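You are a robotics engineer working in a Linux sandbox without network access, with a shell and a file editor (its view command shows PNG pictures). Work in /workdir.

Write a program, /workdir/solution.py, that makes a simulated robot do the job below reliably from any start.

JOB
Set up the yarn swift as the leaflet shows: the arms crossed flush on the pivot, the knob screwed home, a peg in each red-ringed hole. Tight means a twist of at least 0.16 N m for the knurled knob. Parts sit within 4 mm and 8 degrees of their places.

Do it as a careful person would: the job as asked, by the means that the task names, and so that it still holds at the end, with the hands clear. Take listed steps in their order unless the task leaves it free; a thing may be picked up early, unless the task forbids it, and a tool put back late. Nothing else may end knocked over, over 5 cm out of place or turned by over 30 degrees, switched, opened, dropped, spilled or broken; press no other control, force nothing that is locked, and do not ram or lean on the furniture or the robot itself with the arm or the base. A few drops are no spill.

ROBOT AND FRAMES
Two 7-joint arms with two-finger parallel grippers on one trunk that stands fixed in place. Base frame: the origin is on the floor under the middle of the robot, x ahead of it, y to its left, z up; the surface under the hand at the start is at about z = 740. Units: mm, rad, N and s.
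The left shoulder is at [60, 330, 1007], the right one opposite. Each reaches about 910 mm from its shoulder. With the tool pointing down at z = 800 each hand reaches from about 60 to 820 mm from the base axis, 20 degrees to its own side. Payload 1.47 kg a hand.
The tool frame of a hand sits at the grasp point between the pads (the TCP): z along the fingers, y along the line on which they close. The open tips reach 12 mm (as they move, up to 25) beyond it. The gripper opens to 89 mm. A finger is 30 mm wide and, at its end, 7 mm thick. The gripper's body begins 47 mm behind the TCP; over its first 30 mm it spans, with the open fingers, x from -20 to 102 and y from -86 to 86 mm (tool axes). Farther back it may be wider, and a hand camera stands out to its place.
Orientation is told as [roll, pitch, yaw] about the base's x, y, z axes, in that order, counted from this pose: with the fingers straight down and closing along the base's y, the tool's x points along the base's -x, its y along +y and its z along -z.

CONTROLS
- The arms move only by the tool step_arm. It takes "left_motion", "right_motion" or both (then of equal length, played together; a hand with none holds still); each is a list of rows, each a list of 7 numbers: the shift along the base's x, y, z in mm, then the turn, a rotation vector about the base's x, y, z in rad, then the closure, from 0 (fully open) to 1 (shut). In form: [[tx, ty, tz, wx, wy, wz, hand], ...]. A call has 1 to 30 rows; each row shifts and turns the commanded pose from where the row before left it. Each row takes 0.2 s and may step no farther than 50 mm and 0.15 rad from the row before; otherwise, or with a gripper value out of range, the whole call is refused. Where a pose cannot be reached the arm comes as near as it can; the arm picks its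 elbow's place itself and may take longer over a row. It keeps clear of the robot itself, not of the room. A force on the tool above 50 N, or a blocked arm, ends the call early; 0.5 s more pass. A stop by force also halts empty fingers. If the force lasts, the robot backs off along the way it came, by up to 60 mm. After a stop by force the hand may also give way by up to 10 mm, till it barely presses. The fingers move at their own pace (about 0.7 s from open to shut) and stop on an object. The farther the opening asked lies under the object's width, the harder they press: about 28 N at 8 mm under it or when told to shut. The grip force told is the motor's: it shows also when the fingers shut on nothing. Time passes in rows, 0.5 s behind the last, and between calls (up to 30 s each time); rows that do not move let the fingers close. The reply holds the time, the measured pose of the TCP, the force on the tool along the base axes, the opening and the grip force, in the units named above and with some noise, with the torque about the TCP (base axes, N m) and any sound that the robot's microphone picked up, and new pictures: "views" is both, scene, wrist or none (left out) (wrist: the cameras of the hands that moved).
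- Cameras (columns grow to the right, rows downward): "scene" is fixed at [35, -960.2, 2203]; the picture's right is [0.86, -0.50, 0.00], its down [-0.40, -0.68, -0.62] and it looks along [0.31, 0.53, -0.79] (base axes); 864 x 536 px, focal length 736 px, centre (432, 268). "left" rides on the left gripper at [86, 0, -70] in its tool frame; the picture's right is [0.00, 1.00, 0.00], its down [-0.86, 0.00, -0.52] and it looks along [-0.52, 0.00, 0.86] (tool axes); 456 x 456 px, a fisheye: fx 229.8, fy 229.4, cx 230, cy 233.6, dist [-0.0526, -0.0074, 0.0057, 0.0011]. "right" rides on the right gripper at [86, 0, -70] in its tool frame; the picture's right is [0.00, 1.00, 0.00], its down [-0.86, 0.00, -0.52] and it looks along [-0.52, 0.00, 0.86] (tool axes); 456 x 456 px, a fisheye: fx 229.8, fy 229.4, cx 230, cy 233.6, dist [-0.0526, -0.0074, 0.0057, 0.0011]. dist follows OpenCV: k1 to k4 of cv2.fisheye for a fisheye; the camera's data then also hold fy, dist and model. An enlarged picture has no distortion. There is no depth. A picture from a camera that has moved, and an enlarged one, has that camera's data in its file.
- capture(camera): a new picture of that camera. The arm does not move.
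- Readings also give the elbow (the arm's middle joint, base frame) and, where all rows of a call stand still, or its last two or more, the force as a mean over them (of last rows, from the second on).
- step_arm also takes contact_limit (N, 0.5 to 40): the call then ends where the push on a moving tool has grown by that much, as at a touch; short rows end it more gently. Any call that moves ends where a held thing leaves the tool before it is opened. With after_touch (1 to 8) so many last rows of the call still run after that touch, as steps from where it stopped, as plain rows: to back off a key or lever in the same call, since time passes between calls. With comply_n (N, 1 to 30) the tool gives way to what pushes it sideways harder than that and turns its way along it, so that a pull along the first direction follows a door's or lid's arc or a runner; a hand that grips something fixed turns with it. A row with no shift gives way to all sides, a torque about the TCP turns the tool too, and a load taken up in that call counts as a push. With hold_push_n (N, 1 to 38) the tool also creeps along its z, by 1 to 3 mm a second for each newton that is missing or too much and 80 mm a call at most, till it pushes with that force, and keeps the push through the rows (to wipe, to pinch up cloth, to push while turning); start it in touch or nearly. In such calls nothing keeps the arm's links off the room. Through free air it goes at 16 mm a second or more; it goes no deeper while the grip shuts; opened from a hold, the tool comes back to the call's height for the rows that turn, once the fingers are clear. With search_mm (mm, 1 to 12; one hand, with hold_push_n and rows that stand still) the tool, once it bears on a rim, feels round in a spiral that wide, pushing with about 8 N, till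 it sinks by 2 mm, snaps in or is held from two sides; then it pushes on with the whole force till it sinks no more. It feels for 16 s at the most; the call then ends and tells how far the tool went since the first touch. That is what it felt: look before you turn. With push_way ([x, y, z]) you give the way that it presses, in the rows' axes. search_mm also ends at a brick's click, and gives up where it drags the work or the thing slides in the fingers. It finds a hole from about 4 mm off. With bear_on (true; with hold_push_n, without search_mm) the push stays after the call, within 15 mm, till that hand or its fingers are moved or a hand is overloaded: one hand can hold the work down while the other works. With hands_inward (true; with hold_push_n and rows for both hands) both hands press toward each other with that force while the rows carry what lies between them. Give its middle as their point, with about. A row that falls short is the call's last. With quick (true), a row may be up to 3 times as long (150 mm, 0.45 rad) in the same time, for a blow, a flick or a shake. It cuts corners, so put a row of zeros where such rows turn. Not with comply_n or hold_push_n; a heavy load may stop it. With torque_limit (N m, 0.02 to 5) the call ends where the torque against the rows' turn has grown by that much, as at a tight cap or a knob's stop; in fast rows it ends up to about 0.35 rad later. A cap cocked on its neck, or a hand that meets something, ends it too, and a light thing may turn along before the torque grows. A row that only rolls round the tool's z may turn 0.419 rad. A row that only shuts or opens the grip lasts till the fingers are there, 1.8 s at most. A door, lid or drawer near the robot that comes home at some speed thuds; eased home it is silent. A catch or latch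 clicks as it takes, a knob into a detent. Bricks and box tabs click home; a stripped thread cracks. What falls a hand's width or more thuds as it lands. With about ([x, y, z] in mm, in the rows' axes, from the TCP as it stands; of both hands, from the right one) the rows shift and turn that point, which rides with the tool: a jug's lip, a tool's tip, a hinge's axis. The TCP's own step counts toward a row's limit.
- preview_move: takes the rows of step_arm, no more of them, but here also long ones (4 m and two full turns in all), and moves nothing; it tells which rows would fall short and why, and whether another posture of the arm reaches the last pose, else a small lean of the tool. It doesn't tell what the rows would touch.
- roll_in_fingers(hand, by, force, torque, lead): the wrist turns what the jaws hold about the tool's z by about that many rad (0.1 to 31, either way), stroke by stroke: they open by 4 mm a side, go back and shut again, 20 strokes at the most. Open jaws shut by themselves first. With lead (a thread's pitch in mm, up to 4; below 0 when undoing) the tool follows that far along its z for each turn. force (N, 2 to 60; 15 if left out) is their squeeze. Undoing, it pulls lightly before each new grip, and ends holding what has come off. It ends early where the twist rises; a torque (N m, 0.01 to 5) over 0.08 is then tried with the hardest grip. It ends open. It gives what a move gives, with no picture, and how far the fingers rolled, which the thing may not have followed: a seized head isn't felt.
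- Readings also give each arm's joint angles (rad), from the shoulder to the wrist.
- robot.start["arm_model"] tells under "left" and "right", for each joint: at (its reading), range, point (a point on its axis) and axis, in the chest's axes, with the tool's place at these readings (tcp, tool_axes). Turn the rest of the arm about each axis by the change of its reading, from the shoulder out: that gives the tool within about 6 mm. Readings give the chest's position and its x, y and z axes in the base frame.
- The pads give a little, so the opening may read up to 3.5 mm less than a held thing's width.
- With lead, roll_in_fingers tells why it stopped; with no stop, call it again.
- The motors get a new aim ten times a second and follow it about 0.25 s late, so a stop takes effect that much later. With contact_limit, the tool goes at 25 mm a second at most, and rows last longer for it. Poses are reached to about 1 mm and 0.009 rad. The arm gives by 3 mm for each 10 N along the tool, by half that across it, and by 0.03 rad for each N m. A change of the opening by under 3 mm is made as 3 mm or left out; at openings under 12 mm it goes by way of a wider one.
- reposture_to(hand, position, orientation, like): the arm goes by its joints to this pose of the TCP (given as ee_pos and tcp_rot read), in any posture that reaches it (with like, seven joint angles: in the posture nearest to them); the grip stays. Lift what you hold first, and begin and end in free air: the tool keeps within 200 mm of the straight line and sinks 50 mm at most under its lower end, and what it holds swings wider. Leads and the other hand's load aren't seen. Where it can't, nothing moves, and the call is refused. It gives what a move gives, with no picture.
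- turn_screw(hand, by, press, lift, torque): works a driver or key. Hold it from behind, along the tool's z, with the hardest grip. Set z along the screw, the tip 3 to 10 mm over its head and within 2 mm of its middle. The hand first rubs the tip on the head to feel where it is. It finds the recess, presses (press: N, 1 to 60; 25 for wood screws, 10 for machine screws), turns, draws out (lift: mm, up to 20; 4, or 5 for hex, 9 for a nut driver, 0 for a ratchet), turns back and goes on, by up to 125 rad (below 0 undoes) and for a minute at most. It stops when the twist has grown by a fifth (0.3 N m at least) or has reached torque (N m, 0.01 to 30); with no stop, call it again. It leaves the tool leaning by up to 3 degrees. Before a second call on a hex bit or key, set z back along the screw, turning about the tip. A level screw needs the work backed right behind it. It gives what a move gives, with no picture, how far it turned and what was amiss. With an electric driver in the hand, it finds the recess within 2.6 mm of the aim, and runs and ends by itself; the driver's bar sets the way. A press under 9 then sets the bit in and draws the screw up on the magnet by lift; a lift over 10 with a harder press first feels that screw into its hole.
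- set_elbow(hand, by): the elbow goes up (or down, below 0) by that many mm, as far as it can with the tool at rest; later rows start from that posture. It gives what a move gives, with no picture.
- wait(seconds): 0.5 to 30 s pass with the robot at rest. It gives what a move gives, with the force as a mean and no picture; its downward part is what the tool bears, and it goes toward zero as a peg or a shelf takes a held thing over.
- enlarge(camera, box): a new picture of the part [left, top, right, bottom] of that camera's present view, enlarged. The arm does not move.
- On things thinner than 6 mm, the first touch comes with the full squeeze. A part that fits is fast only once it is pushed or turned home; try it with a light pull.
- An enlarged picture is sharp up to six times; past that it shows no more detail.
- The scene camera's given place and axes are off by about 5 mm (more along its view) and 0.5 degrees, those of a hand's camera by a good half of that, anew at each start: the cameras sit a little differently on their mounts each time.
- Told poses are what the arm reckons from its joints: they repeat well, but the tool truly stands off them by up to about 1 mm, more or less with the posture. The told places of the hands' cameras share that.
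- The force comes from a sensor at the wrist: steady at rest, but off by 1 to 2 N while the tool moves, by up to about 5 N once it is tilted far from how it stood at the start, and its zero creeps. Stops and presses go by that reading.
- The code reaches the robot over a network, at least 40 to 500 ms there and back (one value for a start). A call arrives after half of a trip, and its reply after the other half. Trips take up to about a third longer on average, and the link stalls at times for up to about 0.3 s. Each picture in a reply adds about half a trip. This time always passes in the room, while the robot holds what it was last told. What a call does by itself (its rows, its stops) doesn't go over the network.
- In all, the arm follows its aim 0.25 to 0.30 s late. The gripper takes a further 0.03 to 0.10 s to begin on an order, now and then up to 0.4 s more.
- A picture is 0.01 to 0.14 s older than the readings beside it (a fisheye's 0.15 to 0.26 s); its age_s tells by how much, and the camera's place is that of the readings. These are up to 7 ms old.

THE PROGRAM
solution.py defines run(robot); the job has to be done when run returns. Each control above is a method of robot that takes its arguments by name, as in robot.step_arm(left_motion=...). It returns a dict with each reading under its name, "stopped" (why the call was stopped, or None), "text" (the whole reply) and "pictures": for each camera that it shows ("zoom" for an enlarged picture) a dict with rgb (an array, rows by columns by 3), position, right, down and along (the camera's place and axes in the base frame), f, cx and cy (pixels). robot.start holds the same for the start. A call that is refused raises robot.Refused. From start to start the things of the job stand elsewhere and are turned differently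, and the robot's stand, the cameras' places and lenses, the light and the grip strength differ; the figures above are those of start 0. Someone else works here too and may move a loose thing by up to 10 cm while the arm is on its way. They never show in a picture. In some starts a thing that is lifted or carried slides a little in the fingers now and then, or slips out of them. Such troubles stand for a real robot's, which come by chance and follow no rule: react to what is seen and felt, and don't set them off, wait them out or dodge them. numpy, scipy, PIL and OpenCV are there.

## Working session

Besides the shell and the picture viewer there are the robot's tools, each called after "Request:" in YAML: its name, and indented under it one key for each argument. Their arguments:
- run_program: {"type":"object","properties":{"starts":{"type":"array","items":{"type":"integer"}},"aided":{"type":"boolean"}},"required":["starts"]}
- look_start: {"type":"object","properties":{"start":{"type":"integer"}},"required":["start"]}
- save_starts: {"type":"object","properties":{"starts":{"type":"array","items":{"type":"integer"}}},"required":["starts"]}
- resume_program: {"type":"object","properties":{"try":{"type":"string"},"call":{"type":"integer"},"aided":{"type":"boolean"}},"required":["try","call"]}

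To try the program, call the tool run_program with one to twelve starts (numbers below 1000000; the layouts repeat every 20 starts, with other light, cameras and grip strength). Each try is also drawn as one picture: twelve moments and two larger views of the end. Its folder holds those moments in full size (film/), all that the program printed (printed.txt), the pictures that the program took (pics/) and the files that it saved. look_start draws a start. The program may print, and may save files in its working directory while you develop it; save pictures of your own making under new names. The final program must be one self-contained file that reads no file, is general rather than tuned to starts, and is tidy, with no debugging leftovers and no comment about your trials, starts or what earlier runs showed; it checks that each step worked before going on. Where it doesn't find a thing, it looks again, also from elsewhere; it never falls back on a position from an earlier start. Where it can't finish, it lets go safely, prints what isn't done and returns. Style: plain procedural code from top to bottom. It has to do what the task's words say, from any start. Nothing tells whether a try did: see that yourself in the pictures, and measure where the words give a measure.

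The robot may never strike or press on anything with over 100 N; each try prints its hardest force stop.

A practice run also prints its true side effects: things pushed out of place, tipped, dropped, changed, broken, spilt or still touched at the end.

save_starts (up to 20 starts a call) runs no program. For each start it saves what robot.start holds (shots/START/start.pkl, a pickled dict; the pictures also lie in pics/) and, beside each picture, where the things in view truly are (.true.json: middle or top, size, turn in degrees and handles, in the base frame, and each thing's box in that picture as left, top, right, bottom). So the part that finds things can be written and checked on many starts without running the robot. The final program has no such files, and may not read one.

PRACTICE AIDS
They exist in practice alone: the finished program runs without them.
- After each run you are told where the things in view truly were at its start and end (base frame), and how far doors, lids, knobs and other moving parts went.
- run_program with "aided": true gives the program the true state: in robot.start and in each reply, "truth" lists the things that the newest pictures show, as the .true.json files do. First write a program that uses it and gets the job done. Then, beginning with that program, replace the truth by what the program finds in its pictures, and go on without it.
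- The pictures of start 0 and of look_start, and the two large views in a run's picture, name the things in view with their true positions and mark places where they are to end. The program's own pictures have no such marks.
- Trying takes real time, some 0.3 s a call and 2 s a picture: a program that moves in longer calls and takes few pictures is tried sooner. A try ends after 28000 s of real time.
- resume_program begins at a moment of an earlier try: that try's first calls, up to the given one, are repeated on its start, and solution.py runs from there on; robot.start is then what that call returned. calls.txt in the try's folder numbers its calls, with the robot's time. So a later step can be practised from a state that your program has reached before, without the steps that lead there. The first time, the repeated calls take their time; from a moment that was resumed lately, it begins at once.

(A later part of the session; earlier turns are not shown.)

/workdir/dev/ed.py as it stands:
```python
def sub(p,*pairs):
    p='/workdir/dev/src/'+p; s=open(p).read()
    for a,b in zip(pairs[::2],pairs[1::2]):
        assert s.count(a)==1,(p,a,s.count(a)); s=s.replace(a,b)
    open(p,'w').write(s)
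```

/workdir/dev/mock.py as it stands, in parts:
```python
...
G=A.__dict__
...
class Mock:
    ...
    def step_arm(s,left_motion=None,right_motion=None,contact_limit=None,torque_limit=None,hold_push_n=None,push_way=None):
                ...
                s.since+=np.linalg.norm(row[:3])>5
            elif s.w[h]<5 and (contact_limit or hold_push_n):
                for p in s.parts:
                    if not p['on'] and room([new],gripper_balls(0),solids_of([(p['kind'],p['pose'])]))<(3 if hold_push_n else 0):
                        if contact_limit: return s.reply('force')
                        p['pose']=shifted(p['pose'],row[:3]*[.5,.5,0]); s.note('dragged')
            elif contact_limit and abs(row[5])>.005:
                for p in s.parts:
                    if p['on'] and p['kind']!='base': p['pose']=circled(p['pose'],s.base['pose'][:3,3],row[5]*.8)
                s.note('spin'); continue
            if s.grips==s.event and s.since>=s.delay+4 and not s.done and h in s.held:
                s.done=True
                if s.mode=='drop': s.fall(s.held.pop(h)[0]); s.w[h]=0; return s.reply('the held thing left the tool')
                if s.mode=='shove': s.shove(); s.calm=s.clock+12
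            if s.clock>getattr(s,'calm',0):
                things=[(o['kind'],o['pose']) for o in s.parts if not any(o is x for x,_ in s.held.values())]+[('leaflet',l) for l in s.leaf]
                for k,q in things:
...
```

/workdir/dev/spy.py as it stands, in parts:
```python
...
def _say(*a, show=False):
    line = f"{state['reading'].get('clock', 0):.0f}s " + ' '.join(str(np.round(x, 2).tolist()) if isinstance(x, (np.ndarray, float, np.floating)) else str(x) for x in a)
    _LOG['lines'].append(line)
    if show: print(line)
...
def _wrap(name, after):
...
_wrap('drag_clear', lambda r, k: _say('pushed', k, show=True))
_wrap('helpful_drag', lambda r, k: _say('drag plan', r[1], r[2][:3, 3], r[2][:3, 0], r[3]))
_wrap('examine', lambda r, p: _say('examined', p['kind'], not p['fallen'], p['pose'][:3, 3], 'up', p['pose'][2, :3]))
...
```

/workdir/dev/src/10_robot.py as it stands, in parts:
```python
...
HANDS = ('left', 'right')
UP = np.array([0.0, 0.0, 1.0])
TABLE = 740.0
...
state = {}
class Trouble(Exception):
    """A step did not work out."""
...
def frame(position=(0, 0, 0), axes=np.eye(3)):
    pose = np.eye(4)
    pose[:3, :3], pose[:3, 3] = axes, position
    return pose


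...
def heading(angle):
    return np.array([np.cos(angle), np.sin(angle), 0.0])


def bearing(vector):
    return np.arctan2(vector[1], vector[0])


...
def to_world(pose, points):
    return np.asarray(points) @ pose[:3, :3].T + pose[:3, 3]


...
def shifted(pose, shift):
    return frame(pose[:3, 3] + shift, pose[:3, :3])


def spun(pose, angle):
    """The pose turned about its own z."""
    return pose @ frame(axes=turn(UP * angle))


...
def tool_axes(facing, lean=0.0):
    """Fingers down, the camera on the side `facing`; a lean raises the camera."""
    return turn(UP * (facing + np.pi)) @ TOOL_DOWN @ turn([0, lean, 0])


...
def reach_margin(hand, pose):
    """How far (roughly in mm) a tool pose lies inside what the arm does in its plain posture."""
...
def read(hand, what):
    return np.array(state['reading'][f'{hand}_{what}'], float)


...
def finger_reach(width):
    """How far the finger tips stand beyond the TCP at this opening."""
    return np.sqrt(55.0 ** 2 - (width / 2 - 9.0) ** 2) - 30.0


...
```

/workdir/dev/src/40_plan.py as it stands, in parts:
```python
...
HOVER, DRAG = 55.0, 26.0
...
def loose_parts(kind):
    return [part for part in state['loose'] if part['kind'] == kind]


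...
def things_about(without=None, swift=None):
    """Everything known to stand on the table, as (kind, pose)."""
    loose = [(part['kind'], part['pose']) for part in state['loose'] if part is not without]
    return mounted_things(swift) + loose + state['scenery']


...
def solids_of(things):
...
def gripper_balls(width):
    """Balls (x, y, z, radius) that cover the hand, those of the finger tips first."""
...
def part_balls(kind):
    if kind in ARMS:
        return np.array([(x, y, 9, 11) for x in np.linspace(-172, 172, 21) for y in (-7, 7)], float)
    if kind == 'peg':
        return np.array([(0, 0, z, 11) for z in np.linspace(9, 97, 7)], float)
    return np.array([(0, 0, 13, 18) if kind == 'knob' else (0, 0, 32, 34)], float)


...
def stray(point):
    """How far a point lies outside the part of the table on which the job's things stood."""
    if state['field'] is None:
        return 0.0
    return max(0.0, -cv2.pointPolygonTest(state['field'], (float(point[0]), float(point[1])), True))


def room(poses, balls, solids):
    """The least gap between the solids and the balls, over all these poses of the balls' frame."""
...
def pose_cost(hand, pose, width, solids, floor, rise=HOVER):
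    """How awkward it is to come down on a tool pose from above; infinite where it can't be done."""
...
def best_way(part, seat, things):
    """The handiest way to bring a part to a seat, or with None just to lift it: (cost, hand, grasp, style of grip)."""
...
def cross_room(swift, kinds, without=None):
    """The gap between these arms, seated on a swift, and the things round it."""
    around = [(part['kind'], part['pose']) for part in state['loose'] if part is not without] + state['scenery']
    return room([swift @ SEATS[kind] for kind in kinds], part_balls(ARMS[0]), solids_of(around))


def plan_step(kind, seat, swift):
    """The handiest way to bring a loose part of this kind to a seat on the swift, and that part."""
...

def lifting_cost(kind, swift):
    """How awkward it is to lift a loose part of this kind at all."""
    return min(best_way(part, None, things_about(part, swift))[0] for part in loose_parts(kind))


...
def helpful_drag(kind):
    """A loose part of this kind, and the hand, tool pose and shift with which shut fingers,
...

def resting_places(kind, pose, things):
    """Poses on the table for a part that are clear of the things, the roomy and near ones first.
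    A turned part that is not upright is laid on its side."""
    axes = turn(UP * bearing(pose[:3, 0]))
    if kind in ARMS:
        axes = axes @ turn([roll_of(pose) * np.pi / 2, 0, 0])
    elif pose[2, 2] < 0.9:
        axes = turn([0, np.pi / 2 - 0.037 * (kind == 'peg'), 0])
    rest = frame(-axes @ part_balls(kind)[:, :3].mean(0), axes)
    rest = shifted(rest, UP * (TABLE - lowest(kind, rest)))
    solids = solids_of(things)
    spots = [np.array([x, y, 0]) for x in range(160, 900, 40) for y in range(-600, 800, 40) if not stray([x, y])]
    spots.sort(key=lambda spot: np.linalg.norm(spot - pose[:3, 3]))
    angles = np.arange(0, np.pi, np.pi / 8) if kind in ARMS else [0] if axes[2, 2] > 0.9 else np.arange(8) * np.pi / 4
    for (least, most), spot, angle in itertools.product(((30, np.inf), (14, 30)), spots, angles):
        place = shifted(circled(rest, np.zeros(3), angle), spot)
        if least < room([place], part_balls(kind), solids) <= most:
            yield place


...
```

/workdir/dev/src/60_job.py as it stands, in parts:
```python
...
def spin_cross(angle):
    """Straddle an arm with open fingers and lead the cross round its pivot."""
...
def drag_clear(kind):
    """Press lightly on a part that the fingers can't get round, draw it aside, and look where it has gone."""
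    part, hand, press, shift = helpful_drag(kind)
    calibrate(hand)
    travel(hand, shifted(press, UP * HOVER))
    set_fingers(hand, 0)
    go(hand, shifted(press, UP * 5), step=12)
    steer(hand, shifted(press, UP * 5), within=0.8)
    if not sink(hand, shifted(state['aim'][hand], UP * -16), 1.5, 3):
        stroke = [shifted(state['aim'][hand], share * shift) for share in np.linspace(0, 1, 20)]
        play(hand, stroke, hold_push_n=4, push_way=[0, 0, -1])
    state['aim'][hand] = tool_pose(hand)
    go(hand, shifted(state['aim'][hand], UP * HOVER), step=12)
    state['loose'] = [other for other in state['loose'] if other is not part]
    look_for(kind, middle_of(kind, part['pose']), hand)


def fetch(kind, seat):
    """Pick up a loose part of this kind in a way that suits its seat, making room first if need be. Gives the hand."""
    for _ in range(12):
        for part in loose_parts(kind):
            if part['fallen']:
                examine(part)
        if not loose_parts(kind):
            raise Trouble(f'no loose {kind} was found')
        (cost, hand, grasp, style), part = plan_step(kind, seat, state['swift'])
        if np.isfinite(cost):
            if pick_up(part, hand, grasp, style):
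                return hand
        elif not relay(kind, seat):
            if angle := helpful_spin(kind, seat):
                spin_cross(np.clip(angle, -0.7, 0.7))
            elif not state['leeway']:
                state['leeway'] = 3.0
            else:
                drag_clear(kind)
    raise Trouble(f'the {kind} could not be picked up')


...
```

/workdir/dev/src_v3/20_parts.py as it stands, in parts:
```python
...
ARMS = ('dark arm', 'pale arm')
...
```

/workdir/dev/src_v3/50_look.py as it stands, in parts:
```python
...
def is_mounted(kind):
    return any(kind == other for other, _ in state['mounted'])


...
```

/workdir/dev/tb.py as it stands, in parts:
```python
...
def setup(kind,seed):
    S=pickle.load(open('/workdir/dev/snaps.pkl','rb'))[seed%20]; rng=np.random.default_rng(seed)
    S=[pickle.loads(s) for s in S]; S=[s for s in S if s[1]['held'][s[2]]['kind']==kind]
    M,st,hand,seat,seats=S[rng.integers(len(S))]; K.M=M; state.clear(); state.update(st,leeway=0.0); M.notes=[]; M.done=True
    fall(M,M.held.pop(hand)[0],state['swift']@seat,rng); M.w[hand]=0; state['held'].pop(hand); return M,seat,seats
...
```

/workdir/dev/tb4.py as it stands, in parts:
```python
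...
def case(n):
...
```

```bash
cd /workdir/dev; export OMP_NUM_THREADS=1; cat > /tmp/d.py <<'E'
import sys; sys.path.insert(0,'/workdir/dev')
from tb4 import *
M,seats=case(251); G['recover'](); part=loose_parts('peg')[0]; G['examine'](part); kind='peg'; balls=part_balls(kind)
pose=part['pose']; things=things_about(part); solids=solids_of(things); top=to_world(pose,balls[-1,:3])+UP*14; print(top,[ (k,p[:3,3].round()) for k,p in things if k in('holder','peg')])
for angle in (-np.pi/2,np.pi/2):
    shift=DRAG*heading(bearing(pose[:3,2])+angle); print(shift,[round(room([shifted(pose,shift*f)],balls,solids),1) for f in (0,.25,.5)])
    for facing in np.arange(8)*np.pi/4:
        axes=tool_axes(bearing(shift)+facing); press=frame(top-finger_reach(0)*axes[:,2],axes)
        print('  ',[min((round(float(room([e],gripper_balls(0),solids_of([t]))),1),t[0]) for t in things) for e in (press,shifted(press,shift))],[int(reach_margin(h,press)) for h in HANDS])
E
python /tmp/d.py
```

```text
[609.6  -58.77 764.99] [('peg', array([675., 128., 795.])), ('peg', array([505., 152., 795.])), ('peg', array([481., -18., 795.])), ('holder', array([483., -96., 747.])), ('holder', array([535., -96., 747.])), ('holder', array([585., -97., 747.])), ('holder', array([638., -97., 747.]))]
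[  0.73 -25.99   0.  ] [np.float64(-3.2), np.float64(-9.7), np.float64(-11.0)]
   [(4.7, 'pale arm'), (5.0, 'holder')] [40, 100]
   [(3.3, 'pale arm'), (5.0, 'holder')] [40, 100]
   [(7.2, 'pale arm'), (5.0, 'holder')] [40, 100]
   [(5.0, 'holder'), (5.0, 'holder')] [40, 100]
   [(4.7, 'pale arm'), (5.0, 'holder')] [40, 100]
   [(3.3, 'pale arm'), (5.0, 'holder')] [-80, 100]
   [(7.2, 'pale arm'), (5.0, 'holder')] [20, -22]
   [(5.0, 'holder'), (5.0, 'holder')] [40, -37]
[-0.73 25.99  0.  ] [np.float64(-3.2), np.float64(3.3), np.float64(8.6)]
   [(4.7, 'pale arm'), (-9.4, 'pale arm')] [40, 100]
   [(3.3, 'pale arm'), (-10.6, 'pale arm')] [-80, 100]
   [(7.2, 'pale arm'), (-7.8, 'pale arm')] [20, -22]
   [(5.0, 'holder'), (-5.6, 'pale arm')] [40, -37]
   [(4.7, 'pale arm'), (-9.4, 'pale arm')] [40, 100]
   [(3.3, 'pale arm'), (-10.6, 'pale arm')] [40, 100]
   [(7.2, 'pale arm'), (-7.8, 'pale arm')] [40, 100]
   [(5.0, 'holder'), (-5.6, 'pale arm')] [40, 100]
```

```bash
cd /workdir/dev; export OMP_NUM_THREADS=1; python - <<'E'
p='/workdir/dev/src/40_plan.py'; s=open(p).read()
a,b=s.index('def lifting_cost('),s.index('def resting_places(')
s=s[:a]+'''def best_drag(kind, swift):
    """The handiest way for shut fingers, set on top of a loose part of this kind, to draw it out to where
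    there is more room: (cost, part, hand, tool pose, shift)."""
    options, balls = [(np.inf, None, None, None, None)], part_balls(kind)
    for part in loose_parts(kind):
        pose, solids = part['pose'], solids_of(things_about(part, swift))
        top = to_world(pose, balls[-1, :3]) + UP * (balls[-1, 3] + 3)
        rolls = kind not in ARMS and abs(pose[2, 2]) < 0.9
        for angle in np.array((-2, 2) if rolls else range(8)) * np.pi / 4:
            shift = DRAG * heading(bearing(pose[:3, 2]) + angle)
            gain = room([shifted(pose, shift / 4)], balls, solids) - room([pose], balls, solids)
            if gain < 1 or stray(top + shift) > max(stray(top), 30):
                continue
            for facing, lean, hand in itertools.product(np.arange(8) * np.pi / 4, (0, 0.25), HANDS):
                axes = tool_axes(bearing(shift) + facing, lean)
                press = frame(top - finger_reach(0) * axes[:, 2] + UP * 15 * lean, axes)
                cost = sum(pose_cost(hand, end, 0, solids, TABLE) for end in (press, shifted(press, shift)))
                options.append((cost + 8 * lean + 3 * abs(np.sin(facing)) - gain, part, hand, press, shift))
    return min(options, key=lambda option: option[0])


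def freeing_cost(kind, swift):
    """How awkward it is to lift a loose part of this kind at all; far more where it can only be dragged."""
    cost = min(best_way(part, None, things_about(part, swift))[0] for part in loose_parts(kind))
    return 60 + best_drag(kind, swift)[0] if state['leeway'] and not np.isfinite(cost) else cost


def helpful_spin(kind, seat):
    """An angle by which the mounted cross can be spun to bring a seat in reach or to uncover a part; or 0."""
    arms, options = [arm for arm in ARMS if is_mounted(arm)], [(1e3, 0)]
    present = freeing_cost(kind, state['swift'])
    for way in (-1, 1) if arms else ():
        least = min(4.0, cross_room(state['swift'], arms) - 1)
        for angle in way * np.arange(0.15, np.pi, 0.15):
            swift = spun(state['swift'], angle)
            if cross_room(swift, arms) < least or abs(angle) + 4 > min(options)[0]:
                break
            options.append((plan_step(kind, seat, swift)[0][0] + abs(angle), angle))
            if present > 30 and (cost := freeing_cost(kind, swift)) < present - 25:
                options.append((cost + 1 + abs(angle), angle))
    return min(options)[1]


'''+s[b:]
open(p,'w').write(s)
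from ed import sub
sub('40_plan.py'," or abs(angle) + 4 > min(options)[0]","")
sub('60_job.py',"""    part, hand, press, shift = helpful_drag(kind)
""","""    cost, part, hand, press, shift = best_drag(kind, state['swift'])
    if not np.isfinite(cost):
        raise Trouble(f'no hand can bring the {kind} to its place')
""","""                spin_cross(np.clip(angle, -0.7, 0.7))
""","""                for _ in range(strokes := int(np.ceil(abs(angle) / 0.7))):
                    spin_cross(angle / strokes)
""","state['leeway'] = 3.0","state['leeway'] = 4.0")
s=open('spy.py').read().replace("_wrap('helpful_drag', lambda r, k: _say('drag plan', r[1], r[2][:3, 3], r[2][:3, 0], r[3]))","_wrap('best_drag', lambda r, k, s: s is state['swift'] and r[2] and _say('drag plan', r[2], r[3][:3, 3], r[3][:3, 0], r[4]))"); open('spy.py','w').write(s)
s=open('mock.py').read().replace("row[5]*.8)","row[5]*.9)"); open('mock.py','w').write(s)
E
time (python tb4.py 252 242 & python tb4.py 251 > /tmp/a.txt; wait; head -20 /tmp/a.txt)
```

```text
252
   relay False  [[631.0, 307.0]]
   helpful_spin 0  [[631.0, 307.0]]
   pick_up True (-1.25, 55) [[631.0, 307.0]]
   relay True  [[640.0, 520.0]]
   pick_up True (1.0, 0) [[640.0, 520.0]]
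[]
242
   relay False  [[478.0, -91.0]]
   helpful_spin 0  [[478.0, -91.0]]
   relay False  [[478.0, -91.0]]
   helpful_spin 0  [[478.0, -91.0]]
   drag_clear   [[481.0, -104.0]]
   relay False  [[481.0, -104.0]]
   helpful_spin 1.3499999999999999  [[481.0, -104.0]]
   relay False  [[481.0, -104.0]]
   helpful_spin -0.15  [[481.0, -104.0]]
   pick_up True (1.57, 25) [[481.0, -104.0]]
   relay True  [[480.0, -160.0]]
   pick_up True (0.8, 0) [[480.0, -160.0]]
['dragged', 'spin']
251
   relay False  [[566.0, -60.0]]
   helpful_spin 0  [[566.0, -60.0]]
   relay False  [[566.0, -60.0]]
   helpful_spin 0  [[566.0, -60.0]]
   drag_clear   [[565.0, -47.0]]
   pick_up True (1.57, 40) [[565.0, -47.0]]
   relay True  [[400.0, 120.0]]
   pick_up True (-0.6, 0) [[400.0, 120.0]]
['dragged']
real	0m16.077s
user	0m24.134s
sys	0m1.836s
```

```bash
cd /workdir/dev; export OMP_NUM_THREADS=1; awk 'length>120{print FILENAME": "FNR}' src/*.py; (timeout 570 python tb.py k 0 70 > /tmp/k3.txt 2>&1 & timeout 570 python tb.py g 0 70 > /tmp/g.txt 2>&1; wait); cut -c1-250 /tmp/k3.txt /tmp/g.txt
```

```text
src/40_plan.py: 118
53 OK 0s ['fell knob [ 399. -223.] up 0.0 gap 45', 'HIT knob with hand in free_hand/let_go/set_fingers'] 
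57 FAIL 1s ['fell knob [ 524. -127.] up 0.6 gap 0'] no hand can bring the knob to its place.
68 OK 1s ['fell knob [586. -76.] up 0.0 gap 39', 'HIT knob with hand in free_hand/let_go/set_fingers'] 
69 OK 0s ['fell knob [ 353. -193.] up 0.6 gap 44', 'HIT knob with hand in free_hand/let_go/set_fingers'] 
failed 1
0 FAIL 36s ['fell peg [ 455. -379.] up 0.0 gap 0'] no hand can bring the peg to its place.
16 FAIL 36s ['fell peg [ 492. -320.] up 0.0 gap 1'] no hand can bring the peg to its place.
43 FAIL 39s ['fell peg [ 350. -238.] up 0.0 gap 0'] no hand can bring the peg to its place.
failed 3
```

```bash
cd /workdir/dev; export OMP_NUM_THREADS=1; python - <<'E'
import cv2,numpy as np
cv2.imwrite('m.png',np.hstack([cv2.imread('mg.png')[:,:1260],cv2.imread('mk.png')[:,:420]]))
E
cat > /tmp/d.py <<'E'
import sys; sys.path.insert(0,'/workdir/dev')
from tb import *
for kind,seed in (('peg',0),('peg',16),('peg',43),('knob',57)):
  M,seat,seats=setup(kind,seed); G['recover']()
  try:
    for s in [seat] if kind=='knob' else G['empty_seats'](seats): G['mount'](kind,s)
  except Trouble as e: pass
  part=loose_parts(kind)[0]; balls=part_balls(kind); pose=part['pose']; things=things_about(part); solids=solids_of(things); top=to_world(pose,balls[-1,:3])+UP*(balls[-1,3]+3); print(seed,top)
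  for angle in (-np.pi/2,np.pi/2):
    shift=DRAG*heading(bearing(pose[:3,2])+angle); print(shift,[round(float(room([shifted(pose,shift*f)],balls,solids)),1) for f in (0,.25,.5)],stray(top),stray(top+shift))
    R=[]
    for facing in np.arange(4)*np.pi/4:
        axes=tool_axes(bearing(shift)+facing); press=frame(top-finger_reach(0)*axes[:,2],axes)
        R.append(min((round(float(room([press,shifted(press,shift)],gripper_balls(0),solids_of([t]))),1),t[0]) for t in things))
    print('   ',R)
E
python /tmp/d.py
```

```text
0 [ 499.38 -378.86  765.14]
[  0.28 -26.     0.  ] [-1.5, 5.0, 11.5] 30.40009647857635 56.28707724406959
    [(5.1, 'holder'), (5.2, 'holder'), (7.5, 'holder'), (5.2, 'holder')]
[-0.28 26.    0.  ] [-1.5, -8.0, -11.0] 30.40009647857635 4.5130878136854475
    [(5.1, 'holder'), (5.1, 'holder'), (5.1, 'holder'), (5.1, 'holder')]
16 [ 532.72 -335.77  765.14]
[ -9.58 -24.17   0.  ] [-3.2, 2.8, 8.8] 43.98923455183659 69.80124027445915
    [(6.7, 'holder'), (6.9, 'holder'), (11.0, 'holder'), (7.7, 'holder')]
[ 9.58 24.17  0.  ] [-3.2, -9.6, -11.0] 43.98923455183659 18.177199313131915
    [(5.1, 'holder'), (5.1, 'holder'), (5.1, 'holder'), (5.1, 'holder')]
43 [ 393.72 -237.79  765.14]
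[  0.4 -26.    0. ] [-5.2, 1.3, 7.8] 46.45536755371979 71.99600291906069
    [(8.5, 'holder'), (8.8, 'holder'), (13.1, 'holder'), (10.3, 'holder')]
[-0.4 26.   0. ] [-5.2, -10.5, -11.0] 46.45536755371979 20.914726022175838
    [(5.1, 'holder'), (5.1, 'holder'), (5.1, 'holder'), (5.1, 'holder')]
57 [ 523.53 -127.17  777.64]
[ -9.99 -24.     0.  ] [-1.1, -6.9, -11.9] 0.0 0.0
    [(-10.0, 'dark arm'), (-10.0, 'dark arm'), (-10.0, 'dark arm'), (-10.0, 'dark arm')]
[ 9.99 24.    0.  ] [-1.1, 5.0, 11.2] 0.0 0.0
    [(-10.0, 'dark arm'), (-10.0, 'dark arm'), (-10.0, 'dark arm'), (-10.0, 'dark arm')]
```

View /workdir/dev/m.png

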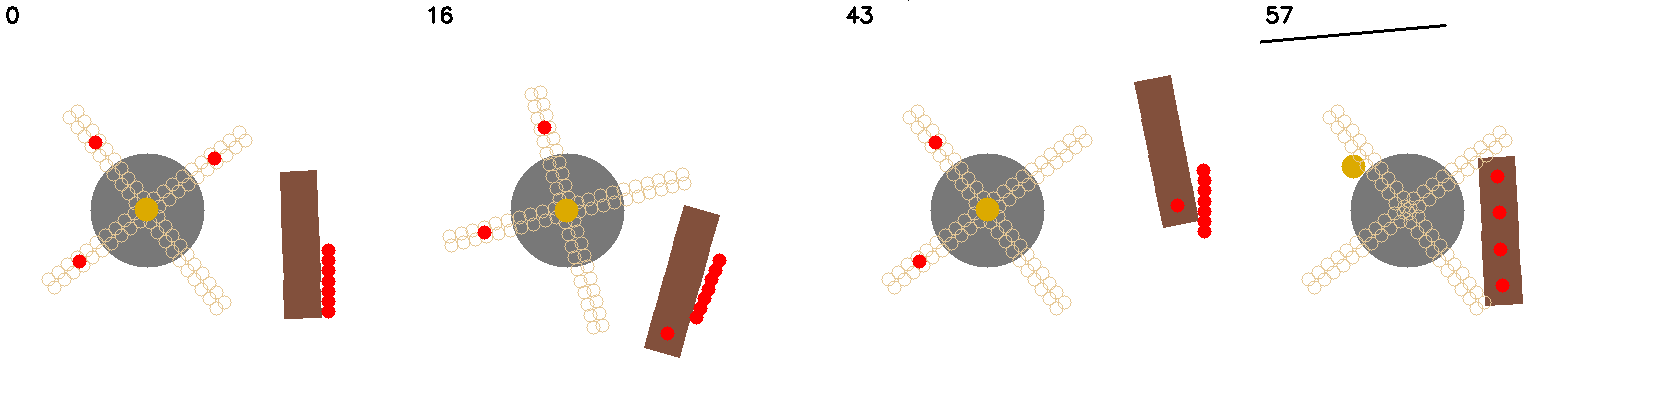

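```bash
cd /workdir; wc -l dev/src/*.py; ls dev
```

```text
  293 dev/src/10_robot.py
  131 dev/src/20_parts.py
   81 dev/src/30_fit.py
  132 dev/src/35_find.py
  373 dev/src/40_plan.py
  308 dev/src/50_look.py
  531 dev/src/60_job.py
 1849 total
all.py
ba.py
ba2.py
ba3.py
build.sh
c1.py
c2.py
data.py
drops.py
e1.py
e2.py
e3.py
e4.py
e5.py
e6.py
ed.py
ends.py
gp.py
lg.sh
lib0.py
lying.pkl
m.png
m1.png
meas.py
mg.png
mk.png
mock.py
mont.py
ov.py
rdrops.py
scenes0.png
scenes1.png
scenes2.png
scenes3.png
scenes4.png
show.py
snaps.pkl
spy.py
src
src_v1
src_v2
src_v3
sum.sh
t.py
t2.py
t3.py
t4.py
t5.py
tb.py
tb2.py
tb3.py
tb4.py
tb5.py
tf.py
tfit.py
tk.py
tl.py
tp.py
tpeg.py
tr.py
ts.py
tv.py
ty.py
where.py
x1.py
x2.py
xrel.py
z.py
```

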